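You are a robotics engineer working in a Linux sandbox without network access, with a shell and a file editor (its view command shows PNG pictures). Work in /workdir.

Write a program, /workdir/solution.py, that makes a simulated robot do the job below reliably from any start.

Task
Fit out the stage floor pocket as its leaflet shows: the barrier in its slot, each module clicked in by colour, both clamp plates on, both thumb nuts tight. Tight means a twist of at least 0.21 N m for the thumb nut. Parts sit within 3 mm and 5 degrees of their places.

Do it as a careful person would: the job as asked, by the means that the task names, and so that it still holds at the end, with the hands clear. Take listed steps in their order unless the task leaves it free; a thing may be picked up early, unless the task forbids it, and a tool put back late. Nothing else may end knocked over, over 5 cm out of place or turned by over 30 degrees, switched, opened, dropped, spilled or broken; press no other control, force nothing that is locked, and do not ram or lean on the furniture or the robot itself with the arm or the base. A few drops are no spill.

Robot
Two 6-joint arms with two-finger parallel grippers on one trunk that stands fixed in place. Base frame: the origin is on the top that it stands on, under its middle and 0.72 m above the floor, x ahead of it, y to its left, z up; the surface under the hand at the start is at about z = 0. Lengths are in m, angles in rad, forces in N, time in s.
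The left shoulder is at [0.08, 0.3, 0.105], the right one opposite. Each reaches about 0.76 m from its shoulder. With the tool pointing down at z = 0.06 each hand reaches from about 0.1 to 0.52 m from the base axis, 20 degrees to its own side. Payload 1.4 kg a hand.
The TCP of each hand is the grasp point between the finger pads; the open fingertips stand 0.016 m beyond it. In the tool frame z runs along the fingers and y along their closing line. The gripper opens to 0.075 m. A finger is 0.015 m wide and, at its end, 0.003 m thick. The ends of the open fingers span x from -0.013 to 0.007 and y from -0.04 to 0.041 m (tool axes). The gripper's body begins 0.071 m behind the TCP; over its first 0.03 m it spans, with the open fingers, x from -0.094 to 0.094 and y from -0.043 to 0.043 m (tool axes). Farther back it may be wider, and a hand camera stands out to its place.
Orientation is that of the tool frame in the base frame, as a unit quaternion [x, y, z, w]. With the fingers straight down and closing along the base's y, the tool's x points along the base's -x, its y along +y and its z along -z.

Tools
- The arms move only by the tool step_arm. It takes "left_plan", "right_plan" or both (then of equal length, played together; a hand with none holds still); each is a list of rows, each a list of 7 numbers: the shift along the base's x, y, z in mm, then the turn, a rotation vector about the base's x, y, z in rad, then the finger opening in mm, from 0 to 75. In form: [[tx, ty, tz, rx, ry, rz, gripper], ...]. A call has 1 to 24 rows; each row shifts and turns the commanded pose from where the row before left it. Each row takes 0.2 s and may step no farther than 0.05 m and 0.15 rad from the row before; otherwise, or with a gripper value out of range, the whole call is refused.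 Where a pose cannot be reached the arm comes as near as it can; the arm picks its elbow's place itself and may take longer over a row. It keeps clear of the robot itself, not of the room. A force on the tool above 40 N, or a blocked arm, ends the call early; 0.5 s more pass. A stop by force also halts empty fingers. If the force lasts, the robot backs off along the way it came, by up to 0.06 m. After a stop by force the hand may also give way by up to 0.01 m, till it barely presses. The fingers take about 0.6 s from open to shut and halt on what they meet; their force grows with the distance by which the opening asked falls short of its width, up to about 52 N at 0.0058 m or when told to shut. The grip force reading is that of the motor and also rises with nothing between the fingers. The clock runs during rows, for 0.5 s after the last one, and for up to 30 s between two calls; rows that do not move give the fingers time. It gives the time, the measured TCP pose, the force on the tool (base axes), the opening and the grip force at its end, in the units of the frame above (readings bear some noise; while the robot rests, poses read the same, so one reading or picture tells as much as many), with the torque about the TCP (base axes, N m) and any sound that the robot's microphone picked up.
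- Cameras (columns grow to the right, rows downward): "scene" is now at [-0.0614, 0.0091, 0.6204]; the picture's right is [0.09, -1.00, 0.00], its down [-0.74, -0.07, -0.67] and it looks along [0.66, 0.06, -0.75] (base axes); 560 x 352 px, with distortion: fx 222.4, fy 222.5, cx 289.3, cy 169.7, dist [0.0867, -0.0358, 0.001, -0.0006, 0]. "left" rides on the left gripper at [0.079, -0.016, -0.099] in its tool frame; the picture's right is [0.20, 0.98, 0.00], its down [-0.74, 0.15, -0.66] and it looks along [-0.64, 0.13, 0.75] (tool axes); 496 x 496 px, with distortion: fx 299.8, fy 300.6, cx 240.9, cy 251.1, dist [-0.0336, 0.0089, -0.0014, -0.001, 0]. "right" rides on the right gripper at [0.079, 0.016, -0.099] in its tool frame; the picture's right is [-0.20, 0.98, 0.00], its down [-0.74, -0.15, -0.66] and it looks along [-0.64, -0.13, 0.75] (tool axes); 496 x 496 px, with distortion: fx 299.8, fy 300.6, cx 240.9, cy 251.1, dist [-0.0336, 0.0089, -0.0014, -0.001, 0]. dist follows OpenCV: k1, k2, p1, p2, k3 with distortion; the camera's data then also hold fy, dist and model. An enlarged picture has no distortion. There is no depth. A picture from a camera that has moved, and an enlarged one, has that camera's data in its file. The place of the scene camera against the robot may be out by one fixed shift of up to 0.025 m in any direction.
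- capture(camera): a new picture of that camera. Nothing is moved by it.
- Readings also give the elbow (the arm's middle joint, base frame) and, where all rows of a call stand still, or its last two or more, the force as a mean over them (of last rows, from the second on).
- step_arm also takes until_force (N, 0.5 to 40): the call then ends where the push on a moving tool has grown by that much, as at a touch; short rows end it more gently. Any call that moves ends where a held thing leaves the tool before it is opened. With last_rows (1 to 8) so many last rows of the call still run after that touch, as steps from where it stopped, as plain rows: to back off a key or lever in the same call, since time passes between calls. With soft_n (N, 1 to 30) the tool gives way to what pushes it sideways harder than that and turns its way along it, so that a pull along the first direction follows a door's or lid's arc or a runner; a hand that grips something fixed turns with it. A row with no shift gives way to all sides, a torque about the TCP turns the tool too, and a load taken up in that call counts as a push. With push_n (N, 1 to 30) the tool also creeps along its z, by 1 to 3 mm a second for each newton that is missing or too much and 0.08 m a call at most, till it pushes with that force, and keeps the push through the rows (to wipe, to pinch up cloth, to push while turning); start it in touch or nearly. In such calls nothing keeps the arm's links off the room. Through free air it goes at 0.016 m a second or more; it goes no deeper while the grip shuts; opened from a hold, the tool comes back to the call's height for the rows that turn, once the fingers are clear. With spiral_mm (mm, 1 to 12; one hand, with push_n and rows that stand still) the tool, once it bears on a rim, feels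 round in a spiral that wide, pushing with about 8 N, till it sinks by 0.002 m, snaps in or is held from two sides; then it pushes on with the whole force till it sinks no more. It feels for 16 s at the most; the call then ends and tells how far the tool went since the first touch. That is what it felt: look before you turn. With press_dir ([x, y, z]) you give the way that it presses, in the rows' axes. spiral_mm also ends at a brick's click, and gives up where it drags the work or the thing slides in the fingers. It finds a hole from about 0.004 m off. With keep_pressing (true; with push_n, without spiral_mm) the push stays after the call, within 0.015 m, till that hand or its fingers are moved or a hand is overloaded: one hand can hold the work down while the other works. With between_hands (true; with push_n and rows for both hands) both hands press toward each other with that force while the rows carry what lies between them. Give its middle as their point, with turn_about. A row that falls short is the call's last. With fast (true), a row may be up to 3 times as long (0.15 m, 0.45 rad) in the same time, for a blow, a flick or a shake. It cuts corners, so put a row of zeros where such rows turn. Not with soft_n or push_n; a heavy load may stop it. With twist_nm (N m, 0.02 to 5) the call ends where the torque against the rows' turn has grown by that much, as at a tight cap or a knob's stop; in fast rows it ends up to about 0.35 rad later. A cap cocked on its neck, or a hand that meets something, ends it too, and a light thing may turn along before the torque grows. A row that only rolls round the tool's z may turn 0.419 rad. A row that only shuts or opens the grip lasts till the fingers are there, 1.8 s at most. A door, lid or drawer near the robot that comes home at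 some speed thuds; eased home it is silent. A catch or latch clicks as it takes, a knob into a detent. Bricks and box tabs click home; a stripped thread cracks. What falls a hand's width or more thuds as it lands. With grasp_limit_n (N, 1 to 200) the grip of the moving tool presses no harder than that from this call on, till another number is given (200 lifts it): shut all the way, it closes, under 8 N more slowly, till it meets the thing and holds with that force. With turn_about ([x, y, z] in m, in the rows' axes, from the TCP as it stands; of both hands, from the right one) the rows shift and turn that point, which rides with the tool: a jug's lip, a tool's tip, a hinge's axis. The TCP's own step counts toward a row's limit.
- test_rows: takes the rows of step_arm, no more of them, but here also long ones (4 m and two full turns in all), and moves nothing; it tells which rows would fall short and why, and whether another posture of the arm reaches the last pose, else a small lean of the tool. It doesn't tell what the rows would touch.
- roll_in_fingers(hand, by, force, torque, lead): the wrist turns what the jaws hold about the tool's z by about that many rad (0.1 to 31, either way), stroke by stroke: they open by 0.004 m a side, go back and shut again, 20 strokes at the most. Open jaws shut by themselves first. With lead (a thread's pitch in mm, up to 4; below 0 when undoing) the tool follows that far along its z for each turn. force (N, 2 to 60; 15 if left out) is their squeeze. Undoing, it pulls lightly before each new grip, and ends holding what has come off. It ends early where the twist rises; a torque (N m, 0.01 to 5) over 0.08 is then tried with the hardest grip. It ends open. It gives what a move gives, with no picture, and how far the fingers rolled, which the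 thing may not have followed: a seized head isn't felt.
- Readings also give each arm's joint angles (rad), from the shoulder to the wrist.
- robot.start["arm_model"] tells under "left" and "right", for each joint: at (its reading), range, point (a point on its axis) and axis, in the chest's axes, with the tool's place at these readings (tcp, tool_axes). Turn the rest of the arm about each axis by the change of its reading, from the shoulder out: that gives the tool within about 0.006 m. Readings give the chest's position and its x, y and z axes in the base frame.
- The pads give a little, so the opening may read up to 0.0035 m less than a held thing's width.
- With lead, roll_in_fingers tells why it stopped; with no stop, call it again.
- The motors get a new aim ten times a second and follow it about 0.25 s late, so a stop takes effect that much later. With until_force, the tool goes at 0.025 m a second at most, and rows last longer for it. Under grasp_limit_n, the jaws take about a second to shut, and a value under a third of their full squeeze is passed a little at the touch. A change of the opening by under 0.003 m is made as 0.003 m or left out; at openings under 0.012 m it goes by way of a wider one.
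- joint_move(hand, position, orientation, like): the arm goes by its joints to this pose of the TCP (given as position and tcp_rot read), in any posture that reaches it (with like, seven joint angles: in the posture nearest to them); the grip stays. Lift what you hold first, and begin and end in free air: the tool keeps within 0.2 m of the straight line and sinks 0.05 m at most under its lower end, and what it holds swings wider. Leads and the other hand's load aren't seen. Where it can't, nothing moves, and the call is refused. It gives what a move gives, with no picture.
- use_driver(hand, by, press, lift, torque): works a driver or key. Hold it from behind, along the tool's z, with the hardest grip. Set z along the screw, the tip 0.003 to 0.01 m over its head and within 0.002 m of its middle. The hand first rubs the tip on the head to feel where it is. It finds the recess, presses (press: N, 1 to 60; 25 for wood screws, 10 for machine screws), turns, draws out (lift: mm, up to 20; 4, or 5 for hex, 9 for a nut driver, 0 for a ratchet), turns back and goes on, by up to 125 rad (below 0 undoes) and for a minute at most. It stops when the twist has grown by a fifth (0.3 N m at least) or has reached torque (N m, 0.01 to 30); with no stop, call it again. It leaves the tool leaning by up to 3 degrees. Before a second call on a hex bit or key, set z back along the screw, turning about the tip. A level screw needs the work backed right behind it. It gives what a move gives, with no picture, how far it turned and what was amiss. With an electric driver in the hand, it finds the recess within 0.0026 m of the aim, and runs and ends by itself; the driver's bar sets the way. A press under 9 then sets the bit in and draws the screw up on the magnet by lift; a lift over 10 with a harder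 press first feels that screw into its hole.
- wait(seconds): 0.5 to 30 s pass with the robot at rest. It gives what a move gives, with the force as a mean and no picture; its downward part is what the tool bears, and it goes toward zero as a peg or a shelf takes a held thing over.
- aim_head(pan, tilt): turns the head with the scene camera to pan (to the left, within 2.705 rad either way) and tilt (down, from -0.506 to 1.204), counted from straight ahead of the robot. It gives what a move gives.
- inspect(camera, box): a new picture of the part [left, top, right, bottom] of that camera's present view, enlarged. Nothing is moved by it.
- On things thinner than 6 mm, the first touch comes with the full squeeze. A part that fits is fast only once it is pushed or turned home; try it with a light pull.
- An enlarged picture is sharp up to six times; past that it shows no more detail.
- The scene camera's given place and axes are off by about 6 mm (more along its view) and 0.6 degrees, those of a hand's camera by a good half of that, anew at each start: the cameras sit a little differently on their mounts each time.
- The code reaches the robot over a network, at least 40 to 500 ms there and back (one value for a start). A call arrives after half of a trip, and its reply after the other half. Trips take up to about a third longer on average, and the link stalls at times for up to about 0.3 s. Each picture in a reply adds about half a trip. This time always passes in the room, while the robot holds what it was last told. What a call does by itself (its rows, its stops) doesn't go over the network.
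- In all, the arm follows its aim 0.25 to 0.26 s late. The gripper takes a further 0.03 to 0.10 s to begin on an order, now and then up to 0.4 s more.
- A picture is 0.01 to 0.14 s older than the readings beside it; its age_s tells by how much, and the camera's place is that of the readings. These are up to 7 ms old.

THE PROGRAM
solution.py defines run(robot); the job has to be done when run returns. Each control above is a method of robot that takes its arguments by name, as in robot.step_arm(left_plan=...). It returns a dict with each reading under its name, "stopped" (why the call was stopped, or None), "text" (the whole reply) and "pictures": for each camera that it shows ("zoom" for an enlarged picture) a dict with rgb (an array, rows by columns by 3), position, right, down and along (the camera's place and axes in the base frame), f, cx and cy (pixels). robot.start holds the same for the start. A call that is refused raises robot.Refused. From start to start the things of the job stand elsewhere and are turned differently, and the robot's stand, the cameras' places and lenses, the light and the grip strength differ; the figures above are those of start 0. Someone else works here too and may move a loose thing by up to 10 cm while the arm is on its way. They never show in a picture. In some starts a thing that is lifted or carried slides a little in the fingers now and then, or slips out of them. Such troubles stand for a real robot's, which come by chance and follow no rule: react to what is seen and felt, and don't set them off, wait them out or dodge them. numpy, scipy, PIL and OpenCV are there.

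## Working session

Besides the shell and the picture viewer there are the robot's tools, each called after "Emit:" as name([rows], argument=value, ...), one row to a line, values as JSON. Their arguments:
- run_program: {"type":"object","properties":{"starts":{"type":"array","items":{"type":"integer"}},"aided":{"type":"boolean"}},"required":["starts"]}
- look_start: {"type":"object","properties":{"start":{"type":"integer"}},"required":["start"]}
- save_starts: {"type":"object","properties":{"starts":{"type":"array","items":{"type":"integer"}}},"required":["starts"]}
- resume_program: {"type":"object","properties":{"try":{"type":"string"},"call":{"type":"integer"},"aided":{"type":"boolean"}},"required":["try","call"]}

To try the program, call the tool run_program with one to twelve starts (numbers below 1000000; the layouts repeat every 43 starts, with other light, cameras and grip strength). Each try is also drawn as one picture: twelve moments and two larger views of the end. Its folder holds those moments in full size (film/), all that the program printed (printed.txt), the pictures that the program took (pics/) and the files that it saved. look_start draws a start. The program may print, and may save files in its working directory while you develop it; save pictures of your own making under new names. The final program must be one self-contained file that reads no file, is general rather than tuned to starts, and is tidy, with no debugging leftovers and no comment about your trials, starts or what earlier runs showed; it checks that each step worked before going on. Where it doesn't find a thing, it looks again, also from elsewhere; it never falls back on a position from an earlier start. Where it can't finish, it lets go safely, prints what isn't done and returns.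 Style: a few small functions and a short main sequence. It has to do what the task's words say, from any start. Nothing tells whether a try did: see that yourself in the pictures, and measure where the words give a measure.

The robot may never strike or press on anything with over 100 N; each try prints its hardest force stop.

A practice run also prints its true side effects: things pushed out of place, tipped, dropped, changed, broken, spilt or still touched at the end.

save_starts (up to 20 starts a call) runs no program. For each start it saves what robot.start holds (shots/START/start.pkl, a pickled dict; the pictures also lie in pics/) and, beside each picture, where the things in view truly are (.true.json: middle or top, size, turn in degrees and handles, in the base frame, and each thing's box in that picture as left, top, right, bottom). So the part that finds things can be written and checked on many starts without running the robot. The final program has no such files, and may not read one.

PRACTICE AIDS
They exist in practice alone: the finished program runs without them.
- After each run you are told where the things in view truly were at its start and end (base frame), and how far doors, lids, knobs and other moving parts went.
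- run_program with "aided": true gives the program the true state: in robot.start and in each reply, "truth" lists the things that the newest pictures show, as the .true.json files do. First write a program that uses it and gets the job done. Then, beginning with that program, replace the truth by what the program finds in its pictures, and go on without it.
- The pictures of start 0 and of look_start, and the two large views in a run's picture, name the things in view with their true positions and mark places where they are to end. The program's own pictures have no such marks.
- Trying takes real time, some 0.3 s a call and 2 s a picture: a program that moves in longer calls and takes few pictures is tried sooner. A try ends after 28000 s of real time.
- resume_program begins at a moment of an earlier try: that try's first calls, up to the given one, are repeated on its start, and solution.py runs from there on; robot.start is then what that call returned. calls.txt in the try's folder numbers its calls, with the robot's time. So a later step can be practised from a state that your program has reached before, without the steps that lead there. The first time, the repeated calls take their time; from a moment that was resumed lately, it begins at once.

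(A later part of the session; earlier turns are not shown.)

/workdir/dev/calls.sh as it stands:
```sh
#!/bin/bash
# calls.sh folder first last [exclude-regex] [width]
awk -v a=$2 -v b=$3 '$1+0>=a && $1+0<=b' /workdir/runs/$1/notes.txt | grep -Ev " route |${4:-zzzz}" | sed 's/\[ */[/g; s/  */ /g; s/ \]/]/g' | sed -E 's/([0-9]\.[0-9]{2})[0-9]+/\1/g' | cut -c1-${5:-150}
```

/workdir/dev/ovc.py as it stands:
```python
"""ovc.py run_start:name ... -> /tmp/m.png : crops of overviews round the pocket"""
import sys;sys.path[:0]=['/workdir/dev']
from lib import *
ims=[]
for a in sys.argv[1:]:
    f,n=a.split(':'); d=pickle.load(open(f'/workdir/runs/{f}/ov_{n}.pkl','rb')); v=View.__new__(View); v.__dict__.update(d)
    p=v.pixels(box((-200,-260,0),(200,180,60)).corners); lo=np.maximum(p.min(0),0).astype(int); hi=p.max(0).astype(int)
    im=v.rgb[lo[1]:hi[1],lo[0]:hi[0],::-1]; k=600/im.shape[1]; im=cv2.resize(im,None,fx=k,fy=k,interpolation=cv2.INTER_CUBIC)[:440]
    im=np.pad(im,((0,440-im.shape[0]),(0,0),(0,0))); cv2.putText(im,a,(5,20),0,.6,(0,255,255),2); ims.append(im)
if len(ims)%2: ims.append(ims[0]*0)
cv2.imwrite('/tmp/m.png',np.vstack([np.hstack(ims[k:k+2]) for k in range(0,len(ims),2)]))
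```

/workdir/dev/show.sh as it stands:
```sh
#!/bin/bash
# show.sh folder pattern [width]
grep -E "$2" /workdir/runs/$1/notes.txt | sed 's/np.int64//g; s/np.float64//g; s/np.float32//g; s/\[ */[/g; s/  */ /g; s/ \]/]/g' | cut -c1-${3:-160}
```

Emit:
run_program(starts=[86,87,88,89,90,91,92,93,94,96,97,98], aided=true)

```text
start 86: the program ran to its end; ended at 2166 s after 1490 calls; force stops 0; side effects: none; picture: runs/025_start86/film.png
truly, at the start (base frame, m): red barrier middle [0.245, 0.191, 0.027], turned -102.0 degrees; clamp plate middle [0.433, 0.407, 0.02], turned -95.0 degrees; clamp plate middle [0.461, -0.213, 0.02], turned -90.0 degrees; red audio module middle [0.177, -0.195, 0.017], turned -16.0 degrees; blue audio module middle [0.14, 0.238, 0.017], turned -103.0 degrees; yellow audio module middle [0.221, 0.343, 0.023], turned -49.0 degrees; green audio module middle [0.223, -0.058, 0.017], turned -171.0 degrees; orange power module middle [0.314, 0.319, 0.023], turned -128.0 degrees; white power module middle [0.272, -0.128, 0.017], turned 121.0 degrees; white power module middle [0.356, 0.392, 0.023], turned -74.0 degrees; orange power module middle [0.334, -0.099, 0.023], turned -100.0 degrees; thumb nut middle [0.286, -0.287, 0.009], turned -169.0 degrees; batten rest middle [0.461, -0.213, 0.008], turned -90.0 degrees; batten rest middle [0.433, 0.407, 0.008], turned -95.0 degrees; slotted block middle [0.245, 0.191, 0.01], turned -102.0 degrees; floor pocket middle [0.38, 0.1, 0.043], turned -90.0 degrees
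truly, at the end (base frame, m): red barrier middle [0.38, 0.099, 0.045], turned -90.0 degrees; clamp plate middle [0.427, 0.099, 0.064], turned 90.0 degrees; clamp plate middle [0.334, 0.101, 0.064], turned -90.0 degrees; red audio module middle [0.334, 0.198, 0.047], turned -89.0 degrees; blue audio module middle [0.334, 0.142, 0.047], turned 0.0 degrees; yellow audio module middle [0.334, 0.058, 0.047], turned -90.0 degrees; green audio module middle [0.334, 0.002, 0.047], turned -180.0 degrees; orange power module middle [0.426, 0.198, 0.047], turned 0.0 degrees; white power module middle [0.426, 0.058, 0.047], turned 88.0 degrees; white power module middle [0.426, 0.142, 0.047], turned -90.0 degrees; orange power module middle [0.426, 0.002, 0.047], turned -180.0 degrees; thumb nut middle [0.426, 0.1, 0.076], turned -18.0 degrees; thumb nut middle [0.334, 0.1, 0.076], turned -79.0 degrees
Trying again: the white module has slipped out of the fingers.
Trying again: the purple nut has slipped out of the fingers.
Trying again: something is in the way of the purple nut.
Trying again: the fingers missed the purple nut.
Trying again: the fingers missed the purple nut.
Trying again: the fingers missed the purple nut.
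The pocket is fitted out.
cpu 214 MB 218

start 87: the program ran to its end; ended at 126 s after 58 calls; force stops 0; side effects: none; picture: runs/025_start87/film.png
truly, at the start (base frame, m): red barrier middle [0.213, 0.204, 0.027], turned -98.0 degrees; clamp plate middle [0.455, 0.49, 0.02], turned -90.0 degrees; clamp plate middle [0.455, -0.09, 0.02], turned -90.0 degrees; red audio module middle [0.206, -0.145, 0.017], turned 115.0 degrees; blue audio module middle [0.173, 0.44, 0.017], turned -72.0 degrees; yellow audio module middle [0.372, 0.534, 0.023], turned -95.0 degrees; green audio module middle [0.218, 0.061, 0.017], turned -25.0 degrees; orange power module middle [0.307, 0.41, 0.017], turned -40.0 degrees; white power module middle [0.302, 0.001, 0.017], turned -151.0 degrees; white power module middle [0.292, 0.482, 0.023], turned -54.0 degrees; orange power module middle [0.379, 0.019, 0.017], turned 104.0 degrees; thumb nut middle [0.377, 0.605, 0.009], turned 83.0 degrees; thumb nut middle [0.341, -0.109, 0.009], turned 46.0 degrees; batten rest middle [0.455, -0.09, 0.008], turned -90.0 degrees; batten rest middle [0.455, 0.49, 0.008], turned -90.0 degrees; slotted block middle [0.213, 0.204, 0.01], turned -98.0 degrees
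truly, at the end (base frame, m): red barrier middle [0.213, 0.204, 0.027], turned -98.0 degrees; clamp plate middle [0.455, 0.49, 0.02], turned -90.0 degrees; clamp plate middle [0.455, -0.09, 0.02], turned -90.0 degrees; red audio module middle [0.206, -0.145, 0.017], turned 115.0 degrees; blue audio module middle [0.173, 0.44, 0.017], turned -72.0 degrees; yellow audio module middle [0.372, 0.534, 0.023], turned -95.0 degrees; green audio module middle [0.218, 0.061, 0.017], turned -25.0 degrees; orange power module middle [0.307, 0.41, 0.017], turned -40.0 degrees; white power module middle [0.302, 0.001, 0.017], turned -151.0 degrees; white power module middle [0.292, 0.482, 0.023], turned -54.0 degrees; orange power module middle [0.379, 0.019, 0.017], turned 104.0 degrees; thumb nut middle [0.377, 0.605, 0.009], turned 83.0 degrees; thumb nut middle [0.341, -0.109, 0.009], turned 46.0 degrees
Stopped: the right hand's camera does not find the pocket. Not fitted: red barrier, orange module, white module, white module, orange module, red module, blue module, yellow module, green module, dark plate, dark plate, purple nut, purple nut.
cpu 20 MB 171

start 88: the program ran to its end; ended at 2115 s after 1267 calls; force stops 0; side effects: none; picture: runs/025_start88/film.png
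truly, at the start (base frame, m): red barrier middle [0.219, 0.118, 0.027], turned -80.0 degrees; clamp plate middle [0.465, 0.415, 0.02], turned -88.0 degrees; clamp plate middle [0.547, -0.162, 0.02], turned -76.0 degrees; red audio module middle [0.079, -0.084, 0.017], turned -38.0 degrees; blue audio module middle [0.159, 0.304, 0.017], turned 141.0 degrees; yellow audio module middle [0.23, 0.399, 0.017], turned -3.0 degrees; green audio module middle [0.17, -0.064, 0.017], turned 2.0 degrees; orange power module middle [0.39, 0.338, 0.017], turned -4.0 degrees; white power module middle [0.42, -0.18, 0.023], turned -97.0 degrees; white power module middle [0.282, 0.295, 0.017], turned -66.0 degrees; orange power module middle [0.246, -0.077, 0.023], turned -88.0 degrees; thumb nut middle [0.339, 0.39, 0.009], turned 74.0 degrees; thumb nut middle [0.261, -0.132, 0.009], turned 177.0 degrees; batten rest middle [0.465, 0.415, 0.008], turned -88.0 degrees; floor pocket middle [0.38, 0.1, 0.043], turned -90.0 degrees; batten rest middle [0.547, -0.162, 0.008], turned -76.0 degrees
truly, at the end (base frame, m): red barrier middle [0.381, 0.099, 0.045], turned -90.0 degrees; clamp plate middle [0.335, 0.1, 0.064], turned 90.0 degrees; clamp plate middle [0.426, 0.099, 0.064], turned 90.0 degrees; red audio module middle [0.334, 0.198, 0.047], turned -1.0 degrees; blue audio module middle [0.334, 0.142, 0.047], turned 90.0 degrees; yellow audio module middle [0.334, 0.058, 0.047], turned 90.0 degrees; green audio module middle [0.334, 0.002, 0.047], turned 1.0 degrees; orange power module middle [0.426, 0.002, 0.047], turned 91.0 degrees; white power module middle [0.426, 0.058, 0.047], turned -90.0 degrees; white power module middle [0.426, 0.142, 0.047], turned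 -91.0 degrees; orange power module middle [0.426, 0.198, 0.047], turned 90.0 degrees; thumb nut middle [0.334, 0.1, 0.076], turned 99.0 degrees; thumb nut middle [0.426, 0.1, 0.076], turned 101.0 degrees
Trying again: the red barrier has slipped out of the fingers.
Trying again: the dark plate has slipped out of the fingers.
Trying again: the dark plate has slipped out of the fingers.
Trying again: the purple nut has slipped out of the fingers.
The pocket is fitted out.
cpu 210 MB 202

start 89: the program ran to its end; ended at 2241 s after 1206 calls; force stops 0; side effects: none; picture: runs/025_start89/film.png
truly, at the start (base frame, m): red barrier middle [0.209, -0.01, 0.027], turned -78.0 degrees; clamp plate middle [0.468, 0.277, 0.02], turned -89.0 degrees; clamp plate middle [0.433, -0.325, 0.02], turned -89.0 degrees; red audio module middle [0.303, -0.297, 0.017], turned 69.0 degrees; blue audio module middle [0.21, 0.161, 0.017], turned 37.0 degrees; yellow audio module middle [0.23, 0.31, 0.023], turned -61.0 degrees; green audio module middle [0.196, -0.198, 0.017], turned -58.0 degrees; orange power module middle [0.26, 0.229, 0.017], turned 5.0 degrees; white power module middle [0.367, -0.286, 0.023], turned -78.0 degrees; white power module middle [0.328, 0.259, 0.017], turned -103.0 degrees; orange power module middle [0.366, -0.187, 0.017], turned -118.0 degrees; thumb nut middle [0.25, 0.374, 0.009], turned 119.0 degrees; thumb nut middle [0.191, -0.353, 0.009], turned 124.0 degrees; batten rest middle [0.433, -0.325, 0.008], turned -89.0 degrees; batten rest middle [0.468, 0.277, 0.008], turned -89.0 degrees; floor pocket middle [0.38, 0.0, 0.043], turned -90.0 degrees
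truly, at the end (base frame, m): red barrier middle [0.38, -0.001, 0.045], turned -90.0 degrees; clamp plate middle [0.426, 0.001, 0.064], turned -90.0 degrees; clamp plate middle [0.335, -0.001, 0.064], turned -90.0 degrees; red audio module middle [0.334, 0.098, 0.047], turned -90.0 degrees; blue audio module middle [0.334, 0.042, 0.047], turned 180.0 degrees; yellow audio module middle [0.334, -0.042, 0.047], turned -90.0 degrees; green audio module middle [0.334, -0.098, 0.047], turned 90.0 degrees; orange power module middle [0.426, 0.098, 0.047], turned 91.0 degrees; white power module middle [0.426, -0.042, 0.047], turned 0.0 degrees; white power module middle [0.426, 0.042, 0.047], turned -89.0 degrees; orange power module middle [0.426, -0.098, 0.047], turned -90.0 degrees; thumb nut middle [0.426, 0.0, 0.076], turned 100.0 degrees; thumb nut middle [0.334, 0.0, 0.076], turned 104.0 degrees
Trying again: the red barrier has slipped out of the fingers.
Trying again: the blue module has slipped out of the fingers.
Trying again: the green module has slipped out of the fingers.
Trying again: the dark plate has slipped out of the fingers.
Trying again: the purple nut has slipped out of the fingers.
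The pocket is fitted out.
cpu 289 MB 198

start 90: the program ran to its end; ended at 2674 s after 1394 calls; force stops 0; side effects: none; picture: runs/025_start90/film.png
truly, at the start (base frame, m): red barrier middle [0.226, 0.104, 0.027], turned -65.0 degrees; clamp plate middle [0.485, 0.42, 0.02], turned -81.0 degrees; clamp plate middle [0.478, -0.216, 0.02], turned -104.0 degrees; red audio module middle [0.233, -0.243, 0.017], turned -135.0 degrees; blue audio module middle [0.23, 0.254, 0.017], turned 67.0 degrees; green audio module middle [0.141, -0.005, 0.017], turned -91.0 degrees; orange power module middle [0.384, 0.302, 0.017], turned -173.0 degrees; white power module middle [0.381, -0.14, 0.017], turned 103.0 degrees; white power module middle [0.327, 0.366, 0.017], turned -45.0 degrees; orange power module middle [0.245, -0.059, 0.017], turned -40.0 degrees; thumb nut middle [0.187, -0.155, 0.009], turned 93.0 degrees; batten rest middle [0.478, -0.216, 0.008], turned -104.0 degrees; batten rest middle [0.485, 0.42, 0.008], turned -81.0 degrees; floor pocket middle [0.38, 0.1, 0.043], turned -90.0 degrees; slotted block middle [0.226, 0.104, 0.01], turned -65.0 degrees; floor pocket leaflet middle [0.659, 0.052, 0.133], turned -86.0 degrees
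truly, at the end (base frame, m): red barrier middle [0.266, 0.053, 0.002], turned -83.0 degrees; clamp plate middle [0.334, 0.101, 0.064], turned 90.0 degrees; clamp plate middle [0.426, 0.1, 0.064], turned 90.0 degrees; red audio module middle [0.334, 0.198, 0.047], turned 89.0 degrees; blue audio module middle [0.334, 0.142, 0.047], turned 90.0 degrees; yellow audio module middle [0.334, 0.058, 0.047], turned 90.0 degrees; green audio module middle [0.334, 0.002, 0.047], turned 0.0 degrees; orange power module middle [0.426, 0.198, 0.047], turned -91.0 degrees; white power module middle [0.426, 0.058, 0.047], turned 0.0 degrees; white power module middle [0.426, 0.142, 0.047], turned 0.0 degrees; orange power module middle [0.426, 0.002, 0.047], turned -90.0 degrees; thumb nut middle [0.334, 0.1, 0.076], turned 103.0 degrees; thumb nut middle [0.426, 0.1, 0.076], turned 44.0 degrees
Trying again: the red barrier has slipped out of the fingers.
Trying again: the red barrier is not where it was seen.
Trying again: no hand gets at the red barrier.
Trying again: no hand gets at the red barrier.
Trying again: no hand gets at the red barrier.
Trying again: no hand gets at the red barrier.
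Trying again: no hand gets at the red barrier.
Trying again: no hand gets at the red barrier.
Trying again: no hand gets at the red barrier.
Trying again: no hand gets at the red barrier.
IMPASSE the red barrier could not be fitted
Trying again: the white module has slipped out of the fingers.
Trying again: the orange module has slipped out of the fingers.
Trying again: the red module has slipped out of the fingers.
Trying again: the yellow module has slipped out of the fingers.
Trying again: the green module has slipped out of the fingers.
Trying again: the dark plate has slipped out of the fingers.
The pocket is fitted out.
cpu 398 MB 207

start 91: the program ran to its end; ended at 2183 s after 1426 calls; force stops 0; side effects: none; picture: runs/025_start91/film.png
truly, at the start (base frame, m): red barrier middle [0.231, 0.018, 0.027], turned -93.0 degrees; clamp plate middle [0.455, 0.29, 0.02], turned -90.0 degrees; clamp plate middle [0.464, -0.321, 0.02], turned -97.0 degrees; red audio module middle [0.321, -0.383, 0.017], turned 101.0 degrees; blue audio module middle [0.178, 0.162, 0.017], turned 26.0 degrees; yellow audio module middle [0.195, 0.253, 0.017], turned 3.0 degrees; green audio module middle [0.3, -0.215, 0.017], turned -5.0 degrees; orange power module middle [0.319, 0.204, 0.023], turned -109.0 degrees; white power module middle [0.381, -0.298, 0.023], turned -97.0 degrees; white power module middle [0.359, 0.28, 0.017], turned -70.0 degrees; orange power module middle [0.377, -0.206, 0.017], turned -59.0 degrees; thumb nut middle [0.299, 0.341, 0.009], turned 23.0 degrees; thumb nut middle [0.308, -0.321, 0.009], turned -13.0 degrees; batten rest middle [0.455, 0.29, 0.008], turned -90.0 degrees; batten rest middle [0.464, -0.321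, 0.008], turned -97.0 degrees; floor pocket middle [0.38, 0.0, 0.043], turned -90.0 degrees
truly, at the end (base frame, m): red barrier middle [0.38, -0.001, 0.045], turned -90.0 degrees; clamp plate middle [0.426, 0.0, 0.064], turned -90.0 degrees; clamp plate middle [0.334, -0.001, 0.064], turned 90.0 degrees; red audio module middle [0.334, 0.098, 0.047], turned -90.0 degrees; blue audio module middle [0.334, 0.042, 0.047], turned 179.0 degrees; yellow audio module middle [0.334, -0.042, 0.047], turned 180.0 degrees; green audio module middle [0.334, -0.098, 0.047], turned 0.0 degrees; orange power module middle [0.426, 0.098, 0.047], turned -91.0 degrees; white power module middle [0.426, -0.042, 0.047], turned -90.0 degrees; white power module middle [0.426, 0.042, 0.047], turned 180.0 degrees; orange power module middle [0.426, -0.098, 0.047], turned -90.0 degrees; thumb nut middle [0.334, 0.0, 0.076], turned -78.0 degrees; thumb nut middle [0.426, 0.0, 0.076], turned 102.0 degrees
Trying again: the orange module has slipped out of the fingers.
Trying again: the white module has slipped out of the fingers.
Trying again: the yellow module has slipped out of the fingers.
Trying again: the green module has slipped out of the fingers.
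Trying again: the dark plate has slipped out of the fingers.
Trying again: the dark plate has slipped out of the fingers.
The pocket is fitted out.
cpu 292 MB 198

start 92: the program ran to its end; ended at 2183 s after 1886 calls; force stops 0; side effects: none; picture: runs/025_start92/film.png
truly, at the start (base frame, m): red barrier middle [0.253, 0.064, 0.027], turned -83.0 degrees; clamp plate middle [0.473, 0.399, 0.02], turned -99.0 degrees; clamp plate middle [0.465, -0.191, 0.02], turned -83.0 degrees; red audio module middle [0.203, -0.172, 0.017], turned -118.0 degrees; yellow audio module middle [0.316, 0.36, 0.023], turned -112.0 degrees; green audio module middle [0.309, -0.131, 0.017], turned -22.0 degrees; orange power module middle [0.226, 0.209, 0.017], turned 120.0 degrees; white power module middle [0.378, -0.159, 0.017], turned -179.0 degrees; white power module middle [0.381, 0.342, 0.017], turned -129.0 degrees; orange power module middle [0.306, -0.072, 0.017], turned -179.0 degrees; thumb nut middle [0.309, -0.249, 0.009], turned 89.0 degrees; batten rest middle [0.465, -0.191, 0.008], turned -83.0 degrees; batten rest middle [0.473, 0.399, 0.008], turned -99.0 degrees; floor pocket middle [0.38, 0.1, 0.043], turned -90.0 degrees; slotted block middle [0.253, 0.064, 0.01], turned -83.0 degrees; floor pocket leaflet middle [0.655, 0.119, 0.133], turned -83.0 degrees
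truly, at the end (base frame, m): red barrier middle [0.38, 0.099, 0.045], turned -90.0 degrees; clamp plate middle [0.427, 0.101, 0.064], turned 90.0 degrees; clamp plate middle [0.334, 0.1, 0.064], turned 90.0 degrees; red audio module middle [0.334, 0.198, 0.047], turned -90.0 degrees; blue audio module middle [0.334, 0.142, 0.047], turned 90.0 degrees; yellow audio module middle [0.334, 0.058, 0.047], turned 179.0 degrees; green audio module middle [0.334, 0.002, 0.047], turned -180.0 degrees; orange power module middle [0.426, 0.002, 0.047], turned -91.0 degrees; white power module middle [0.426, 0.058, 0.047], turned -91.0 degrees; white power module middle [0.426, 0.142, 0.047], turned 90.0 degrees; orange power module middle [0.426, 0.198, 0.047], turned -90.0 degrees; thumb nut middle [0.334, 0.1, 0.076], turned 40.0 degrees; thumb nut middle [0.426, 0.1, 0.076], turned -17.0 degrees
Trying again: the red barrier has slipped out of the fingers.
Trying again: the red module has slipped out of the fingers.
Trying again: something is in the way of the blue module.
Trying again: the dark plate has slipped out of the fingers.
Trying again: the dark plate has slipped out of the fingers.
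Trying again: the purple nut has slipped out of the fingers.
The pocket is fitted out.
cpu 296 MB 206

start 93: the program ran to its end; ended at 2339 s after 1523 calls; force stops 0; side effects: none; picture: runs/025_start93/film.png
truly, at the start (base frame, m): red barrier middle [0.241, 0.166, 0.027], turned -91.0 degrees; clamp plate middle [0.518, 0.474, 0.02], turned -90.0 degrees; clamp plate middle [0.45, -0.14, 0.02], turned -86.0 degrees; red audio module middle [0.119, 0.009, 0.017], turned -87.0 degrees; blue audio module middle [0.167, 0.229, 0.017], turned 158.0 degrees; yellow audio module middle [0.186, 0.47, 0.017], turned 128.0 degrees; green audio module middle [0.199, -0.047, 0.017], turned -114.0 degrees; orange power module middle [0.236, 0.348, 0.017], turned 171.0 degrees; white power module middle [0.298, -0.037, 0.017], turned -19.0 degrees; orange power module middle [0.277, 0.027, 0.023], turned -66.0 degrees; thumb nut middle [0.329, 0.584, 0.009], turned -117.0 degrees; thumb nut middle [0.29, -0.172, 0.009], turned 68.0 degrees; floor pocket middle [0.38, 0.2, 0.043], turned -90.0 degrees; batten rest middle [0.45, -0.14, 0.008], turned -86.0 degrees; slotted block middle [0.241, 0.166, 0.01], turned -91.0 degrees; batten rest middle [0.518, 0.474, 0.008], turned -90.0 degrees
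truly, at the end (base frame, m): red barrier middle [0.38, 0.199, 0.045], turned 90.0 degrees; clamp plate middle [0.426, 0.2, 0.064], turned 90.0 degrees; clamp plate middle [0.334, 0.2, 0.064], turned 90.0 degrees; red audio module middle [0.334, 0.298, 0.047], turned 90.0 degrees; blue audio module middle [0.334, 0.242, 0.047], turned -90.0 degrees; yellow audio module middle [0.334, 0.158, 0.047], turned 91.0 degrees; green audio module middle [0.334, 0.102, 0.047], turned 180.0 degrees; orange power module middle [0.426, 0.298, 0.047], turned 90.0 degrees; white power module middle [0.426, 0.158, 0.047], turned 0.0 degrees; white power module middle [0.426, 0.242, 0.047], turned -89.0 degrees; orange power module middle [0.426, 0.102, 0.047], turned 1.0 degrees; thumb nut middle [0.426, 0.2, 0.076], turned -138.0 degrees; thumb nut middle [0.334, 0.2, 0.076], turned 42.0 degrees
Trying again: the red barrier has slipped out of the fingers.
Trying again: something is in the way of the blue module.
Trying again: the blue module has slipped out of the fingers.
Trying again: the dark plate has slipped out of the fingers.
The pocket is fitted out.
cpu 273 MB 194

start 94: the program ran to its end; ended at 2039 s after 1340 calls; force stops 0; side effects: none; picture: runs/025_start94/film.png
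truly, at the start (base frame, m): red barrier middle [0.225, 0.048, 0.027], turned -113.0 degrees; clamp plate middle [0.496, 0.392, 0.02], turned -89.0 degrees; clamp plate middle [0.53, -0.171, 0.02], turned -99.0 degrees; red audio module middle [0.233, -0.188, 0.017], turned 174.0 degrees; blue audio module middle [0.209, 0.221, 0.023], turned -78.0 degrees; yellow audio module middle [0.256, 0.305, 0.017], turned -67.0 degrees; green audio module middle [0.147, -0.066, 0.017], turned -86.0 degrees; orange power module middle [0.382, 0.296, 0.017], turned 168.0 degrees; white power module middle [0.435, -0.126, 0.017], turned -117.0 degrees; white power module middle [0.255, 0.385, 0.017], turned 178.0 degrees; orange power module middle [0.301, -0.107, 0.017], turned -51.0 degrees; thumb nut middle [0.42, -0.274, 0.009], turned 35.0 degrees; batten rest middle [0.496, 0.392, 0.008], turned -89.0 degrees; batten rest middle [0.53, -0.171, 0.008], turned -99.0 degrees; floor pocket middle [0.38, 0.1, 0.043], turned -90.0 degrees; floor pocket leaflet middle [0.677, 0.233, 0.133], turned -90.0 degrees
truly, at the end (base frame, m): red barrier middle [0.38, 0.101, 0.045], turned -90.0 degrees; clamp plate middle [0.425, 0.1, 0.064], turned -90.0 degrees; clamp plate middle [0.335, 0.101, 0.064], turned -90.0 degrees; red audio module middle [0.334, 0.198, 0.047], turned -91.0 degrees; blue audio module middle [0.334, 0.142, 0.047], turned -90.0 degrees; yellow audio module middle [0.334, 0.058, 0.047], turned 89.0 degrees; green audio module middle [0.334, 0.002, 0.047], turned 0.0 degrees; orange power module middle [0.426, 0.198, 0.047], turned 89.0 degrees; white power module middle [0.426, 0.058, 0.047], turned 1.0 degrees; white power module middle [0.426,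 0.142, 0.047], turned 90.0 degrees; orange power module middle [0.426, 0.002, 0.047], turned 0.0 degrees; thumb nut middle [0.334, 0.1, 0.076], turned -79.0 degrees; thumb nut middle [0.426, 0.1, 0.076], turned 102.0 degrees
Trying again: the white module has slipped out of the fingers.
Trying again: the red module has slipped out of the fingers.
Trying again: the yellow module has slipped out of the fingers.
Trying again: the dark plate has slipped out of the fingers.
Trying again: the dark plate has slipped out of the fingers.
Trying again: the purple nut has slipped out of the fingers.
The pocket is fitted out.
cpu 265 MB 219

start 96: the program ran to its end; ended at 2739 s after 1504 calls; force stops 0; side effects: none; picture: runs/025_start96/film.png
truly, at the start (base frame, m): red barrier middle [0.213, 0.248, 0.027], turned -111.0 degrees; clamp plate middle [0.455, 0.49, 0.02], turned -90.0 degrees; clamp plate middle [0.482, -0.116, 0.02], turned -83.0 degrees; red audio module middle [0.191, -0.066, 0.017], turned 129.0 degrees; yellow audio module middle [0.233, 0.424, 0.017], turned 156.0 degrees; green audio module middle [0.199, 0.056, 0.017], turned 161.0 degrees; orange power module middle [0.38, 0.386, 0.017], turned 5.0 degrees; white power module middle [0.28, -0.061, 0.017], turned 106.0 degrees; white power module middle [0.364, 0.489, 0.017], turned 21.0 degrees; orange power module middle [0.37, 0.015, 0.023], turned -119.0 degrees; thumb nut middle [0.274, 0.486, 0.009], turned 90.0 degrees; thumb nut middle [0.238, -0.161, 0.009], turned -145.0 degrees; batten rest middle [0.482, -0.116, 0.008], turned -83.0 degrees; batten rest middle [0.455, 0.49, 0.008], turned -90.0 degrees; slotted block middle [0.213, 0.248, 0.01], turned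 -111.0 degrees
truly, at the end (base frame, m): red barrier middle [0.38, 0.201, 0.045], turned 90.0 degrees; clamp plate middle [0.426, 0.201, 0.064], turned -90.0 degrees; clamp plate middle [0.333, 0.201, 0.064], turned -90.0 degrees; red audio module middle [0.334, 0.298, 0.047], turned 180.0 degrees; blue audio module middle [0.334, 0.242, 0.047], turned 90.0 degrees; yellow audio module middle [0.334, 0.158, 0.047], turned -180.0 degrees; green audio module middle [0.334, 0.102, 0.047], turned 90.0 degrees; orange power module middle [0.426, 0.102, 0.047], turned 180.0 degrees; white power module middle [0.426, 0.158, 0.047], turned 180.0 degrees; white power module middle [0.426, 0.242, 0.047], turned 90.0 degrees; orange power module middle [0.426, 0.298, 0.047], turned 0.0 degrees; thumb nut middle [0.426, 0.2, 0.076], turned -168.0 degrees; thumb nut middle [0.334, 0.2, 0.076], turned 42.0 degrees; slotted block middle [0.2, 0.253, 0.01], turned -100.0 degrees
Trying again: the red barrier has slipped out of the fingers.
Trying again: the white module has slipped out of the fingers.
Trying again: the white module is not where it was seen.
Trying again: the blue module is not where it was seen.
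Trying again: the dark plate has slipped out of the fingers.
Trying again: the purple nut has slipped out of the fingers.
Trying again: the purple nut is not where it was seen.
The pocket is fitted out.
cpu 389 MB 219

start 97: the program ran to its end; ended at 1101 s after 765 calls; force stops 0; side effects: none; picture: runs/025_start97/film.png
truly, at the start (base frame, m): red barrier middle [0.201, 0.003, 0.027], turned -109.0 degrees; clamp plate middle [0.462, 0.336, 0.02], turned -118.0 degrees; clamp plate middle [0.46, -0.298, 0.02], turned -90.0 degrees; red audio module middle [0.242, -0.298, 0.017], turned 64.0 degrees; blue audio module middle [0.203, 0.158, 0.017], turned -121.0 degrees; yellow audio module middle [0.228, 0.226, 0.017], turned -119.0 degrees; green audio module middle [0.255, -0.212, 0.017], turned -119.0 degrees; orange power module middle [0.304, 0.193, 0.017], turned 143.0 degrees; white power module middle [0.388, -0.298, 0.017], turned 122.0 degrees; white power module middle [0.268, 0.293, 0.017], turned 171.0 degrees; orange power module middle [0.369, -0.199, 0.017], turned -39.0 degrees; thumb nut middle [0.276, 0.353, 0.009], turned 70.0 degrees; thumb nut middle [0.323, -0.311, 0.009], turned -78.0 degrees; batten rest middle [0.46, -0.298, 0.008], turned -90.0 degrees; batten rest middle [0.462, 0.336, 0.008], turned -118.0 degrees; floor pocket middle [0.38, 0.0, 0.043], turned -90.0 degrees
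truly, at the end (base frame, m): red barrier middle [0.38, -0.001, 0.045], turned -90.0 degrees; clamp plate middle [0.462, 0.336, 0.02], turned -118.0 degrees; clamp plate middle [0.463, -0.298, 0.02], turned -92.0 degrees; red audio module middle [0.334, 0.098, 0.048], turned -91.0 degrees; blue audio module middle [0.334, 0.042, 0.048], turned 91.0 degrees; yellow audio module middle [0.307, 0.158, 0.017], turned 89.0 degrees; green audio module middle [0.255, -0.212, 0.017], turned -119.0 degrees; orange power module middle [0.426, 0.098, 0.047], turned 90.0 degrees; white power module middle [0.426, -0.042, 0.047], turned 91.0 degrees; white power module middle [0.426, 0.042, 0.048], turned -1.0 degrees; orange power module middle [0.426, -0.098, 0.047], turned 90.0 degrees; thumb nut middle [0.276, 0.353, 0.009], turned 70.0 degrees; thumb nut middle [0.323, -0.31, 0.009], turned -78.0 degrees; slotted block middle [0.201, 0.003, 0.01], turned -110.0 degrees; batten rest middle [0.462, 0.336, 0.008], turned -118.0 degrees; floor pocket middle [0.38, 0.0, 0.043], turned -90.0 degrees
Trying again: the red barrier has slipped out of the fingers.
Trying again: the orange module has slipped out of the fingers.
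Trying again: the red module is not where it was seen.
Trying again: the red module has slipped out of the fingers.
Trying again: the yellow module has slipped out of the fingers.
CRASH yellow module
Stopped: row 6 steps farther than a row can; nothing moved. Not fitted: yellow module, green module, dark plate, dark plate, purple nut, purple nut.
cpu 185 MB 195

start 98: the program ran to its end; ended at 2190 s after 1492 calls; force stops 0; side effects: none; picture: runs/025_start98/film.png
truly, at the start (base frame, m): red barrier middle [0.215, -0.01, 0.027], turned -96.0 degrees; clamp plate middle [0.443, 0.341, 0.02], turned -83.0 degrees; clamp plate middle [0.523, -0.316, 0.02], turned -114.0 degrees; red audio module middle [0.126, -0.16, 0.017], turned -165.0 degrees; blue audio module middle [0.216, 0.16, 0.017], turned 40.0 degrees; yellow audio module middle [0.186, 0.257, 0.017], turned 146.0 degrees; green audio module middle [0.26, -0.2, 0.017], turned 38.0 degrees; orange power module middle [0.337, 0.174, 0.017], turned 164.0 degrees; white power module middle [0.399, -0.219, 0.017], turned -85.0 degrees; white power module middle [0.261, 0.257, 0.023], turned -55.0 degrees; orange power module middle [0.34, -0.204, 0.017], turned 77.0 degrees; thumb nut middle [0.326, 0.267, 0.009], turned 120.0 degrees; thumb nut middle [0.286, -0.36, 0.009], turned -19.0 degrees; batten rest middle [0.443, 0.341, 0.008], turned -83.0 degrees; batten rest middle [0.523, -0.316, 0.008], turned -114.0 degrees; floor pocket middle [0.38, 0.0, 0.043], turned -90.0 degrees
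truly, at the end (base frame, m): red barrier middle [0.38, -0.001, 0.045], turned -90.0 degrees; clamp plate middle [0.334, -0.001, 0.064], turned -90.0 degrees; clamp plate middle [0.425, -0.001, 0.064], turned -90.0 degrees; red audio module middle [0.334, 0.098, 0.047], turned -1.0 degrees; blue audio module middle [0.334, 0.042, 0.047], turned 90.0 degrees; yellow audio module middle [0.334, -0.042, 0.047], turned -180.0 degrees; green audio module middle [0.334, -0.098, 0.047], turned 0.0 degrees; orange power module middle [0.426, 0.098, 0.047], turned 89.0 degrees; white power module middle [0.426, -0.042, 0.047], turned 90.0 degrees; white power module middle [0.426, 0.042, 0.047], turned 180.0 degrees; orange power module middle [0.426, -0.098, 0.047], turned -90.0 degrees; thumb nut middle [0.426, 0.0, 0.076], turned 70.0 degrees; thumb nut middle [0.334, 0.0, 0.076], turned -16.0 degrees
Trying again: the orange module has slipped out of the fingers.
Trying again: the orange module has slipped out of the fingers.
Trying again: the blue module has slipped out of the fingers.
Trying again: the dark plate has slipped out of the fingers.
Trying again: the purple nut has slipped out of the fingers.
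The pocket is fitted out.
cpu 294 MB 206
```

```bash
cd /workdir; dev/calls.sh 025_start87 0 60 'found' 170; echo; tail -32 runs/025_start97/notes.txt | cut -c1-200
```

```text
3 p2 1s mount left 1.0 [1.13 0.14 -1.33 -0. 0. -0.]
4 p3 1s mount right 1.0 [3.63 2.25 -6.29 -0. 0. -0.]
21 p13 22s head view 9 0.94 848 [-4.18 2.63 2.64 0.02 -0.55 0.22]
25 p14 50s pocket left 0.91 600 [5.91 -4.67 -7.92 4.35 0.07 -0.59]
28 p15 55s pocket left 0.95 778 [-0.39 -0.04 -0.5 0.08 0.03 -0.2]
32 p16 64s pocket left 0.88 653 [-2.1 0.44 -0.09 0.06 0.22 0.05]
39 p17 83s pocket right 0.49 730 [46.77 33.58 6.65 -7.03 -3.01 3.39]
42 p18 89s pocket right 0.50 761 [43.42 28.58 3.98 -6.46 -2.95 3.43]
46 p19 97s pocket right 0.40 630 [47.4 8.35 -14.5 -0.37 -1.71 -0.4]
49 p20 104s pocket right 0.46 761 [49.7 37.03 24.22 -9.12 -2.04 4.16]
52 p21 109s pocket right 0.50 611 [53.69 33.84 -5.15 -5.39 -2.59 3.09]

756 p158 1093s DROP yellow module [-248.1 -144.2   61.6   78.4   45.6   47.6]
756 p158 1093s reply left dev drop ['heard: thud', 'held thing left (dev)']
756 p158 1093s TROUBLE the yellow module has slipped out of the fingers
758 p158 1095s CRASH ll
    recover(cell)
    ~~~~~~~^^^^^^
  File "solution.py", line 1822, in recover
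    let_go(arm, 10)
    ~~~~~~^^^^^^^^^
  File "solution.py", line 1752, in let_go
    arm.go(raised(arm.tool(), 45))
    ~~~~~~^^^^^^^^^^^^^^^^^^^^^^^^
  File "solution.py", line 860, in go
    return self.follow(path, **options)
           ~~~~~~~~~~~^^^^^^^^^^^^^^^^^
  File "solution.py", line 849, in follow
    done = self.send(aims, rests, **options)
  File "solution.py", line 810, in send
    self.read(self.robot.step_arm(**{self.name + "_plan": rows[first:first + 24]}, **options))
              ~~~~~~~~~~~~~~~~~~~^^^^^^^^^^^^^^^^^^^^^^^^^^^^^^^^^^^^^^^^^^^^^^^^^^^^^^^^^^^^
  File "solution.py", line 2238, in step
    if DROP['rows'] is None or key not in kw or not arm.held: return call(**kw)
                                                                     ~~~~^^^^^^
  File "solution.py", line 2167, in call
    r = getattr(self.r, name)(**kw)
           ~~~~~~~~~~~~^^
Refused: row 6 steps farther than a row can; nothing moved
```

```bash
cd /workdir; dev/show.sh 025_start90 "barrier" 200 | head -30; python3 dev/ovc.py 025_start90:1
```

```text
21 p13 21s found red barrier 0.73445237 [-4.9 -153.3 6. 0. 0. 25.]
50 p19 106s plan red barrier 2 0:4 [0. 0. 24. 0. 0. 0.]
54 p20 116s spot red barrier 0.5713748 0.82304525 243 [1.63 1.09 -3.26 1.04 -0.23 0.02] [-3.3 -152.2 2.7 1. -0.4 25.]
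56 p21 119s spot red barrier 0.54492736 0.819771 243 [2.36 1.26 -3.54 1.03 -0.62 -0.02] [-2.6 -152.1 2.5 0.9 -0.8 25.]
60 p22 126s grasp red barrier 0.834133 0.87479305 82 3.10 [-0.52 0.04 -0. 0.2 0. 0.19] [-0.57 -0.16 0.06 0.36 0.06 0.31]
65 p22 131s DROP red barrier [-1.6 -151.3 45.5 0.6 -0.9 24.7]
65 p22 131s TROUBLE the red barrier has slipped out of the fingers
80 p33 143s askew red barrier [0.73] [4.3 -101.6 25.6 65. 3.9 8.2]
80 p33 143s search 0 red barrier 0.72525144 [2.2 -92.4 9.7 65. 3.9 8.2]
80 p33 143s searched red barrier [2.2 -92.4 9.7 65. 3.9 8.2] [4.88 -111.23 18.58] true [-1.6 -117.6 17. 5.9 108.]
84 p33 143s plan red barrier 173 1:114 1:3 [98.3 -185.8 115. 0. 0. -0.1]
90 p34 169s askew red barrier [0.38, 0.03] [-42.9 -94.6 0.2 67.1 2.6 6.6]
90 p34 169s spot red barrier 0.7056739 0.761658 193 [-18.54 1.68 -8.45 7.72 -0.79 -1.19] [-16.3 -90.7 1.3 72.7 2. 8.]
91 p34 169s drag red barrier left [-14.2 -110.6 26.5 0. 180. 0.] [43.47 11.65 0.]
102 p35 204s spot red barrier 1.1977715 0.85855794 187 [-4.11 -2.21 -0.12 13.49 -0.76 0.12] [-20.4 -92.9 1.2 86.1 0.4 9.]
108 p35 217s plan red barrier 122 1:21 0:3 [18.5 -65.6 115. -0. -0. -160.1]
116 p36 232s askew red barrier [0.24] [-28.4 -93.4 1.3 82.3 3.2 7.2]
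116 p36 232s spot red barrier 0.50 0.78167707 73 [5.34 1.68 -1.43 0.11 -1.04 1.18] [-15.2 -91.2 0.6 89.9 4.8 6.5]
118 p37 241s askew red barrier [0.35] [-21.2 -92.2 -1.7 85.9 1.8 8.7]
118 p37 241s spot red barrier 0.50 0.80898875 89 [2.95 1.51 1.7 0.31 -2.6 -0.3] [-18. -91.4 3.7 90. 3.4 7.5]
123 p38 257s grasp red barrier 0.6902745 0.7470272 70 40.00 [-0.38 0.4 -1.78 -0.11 1.17 -0.19] [1.73 0.51 -2.88 0.15 3.01 0.33]
128 p39 269s grasp red barrier 0.75742066 0.8143883 70 40.00 [0.04 -0. 0.12 -0.01 0.01 -0.01] [-2.54 -0.03 1.08 0.27 1.51 0.25]
128 p39 269s plan red barrier 2 0:3 [0. 0. 24. 0. 0. 180.]
132 p40 278s TROUBLE the red barrier is not where it was seen
142 p41 302s grasp red barrier 0.6488198 0.7240017 70 40.00 [-0. -0.05 0.01 -0.01 0. -0.04] [0.6 -0.16 0.06 -0.15 -0. -0.36]
167 p52 331s moved? red barrier 1.00 0.64383626 25.40
167 p52 331s found red barrier 0.8325051 [2.5 -115. 0. -0. -0. 8.3]
167 p52 331s plan red barrier 4 0:7 [0. 0. 24. 0. 0. 0.]
171 p53 347s spot red barrier 1.1848855 0.7731156 185 [10.23 30.66 -7.59 89.12 11.23 -1.04] [12.7 -84.3 -7.6 89.7 4.7 5.5]
172 p53 347s drag red barrier left [15.1 -105.2 21. 0. 180. 0.] [90. -0. 0.]
```

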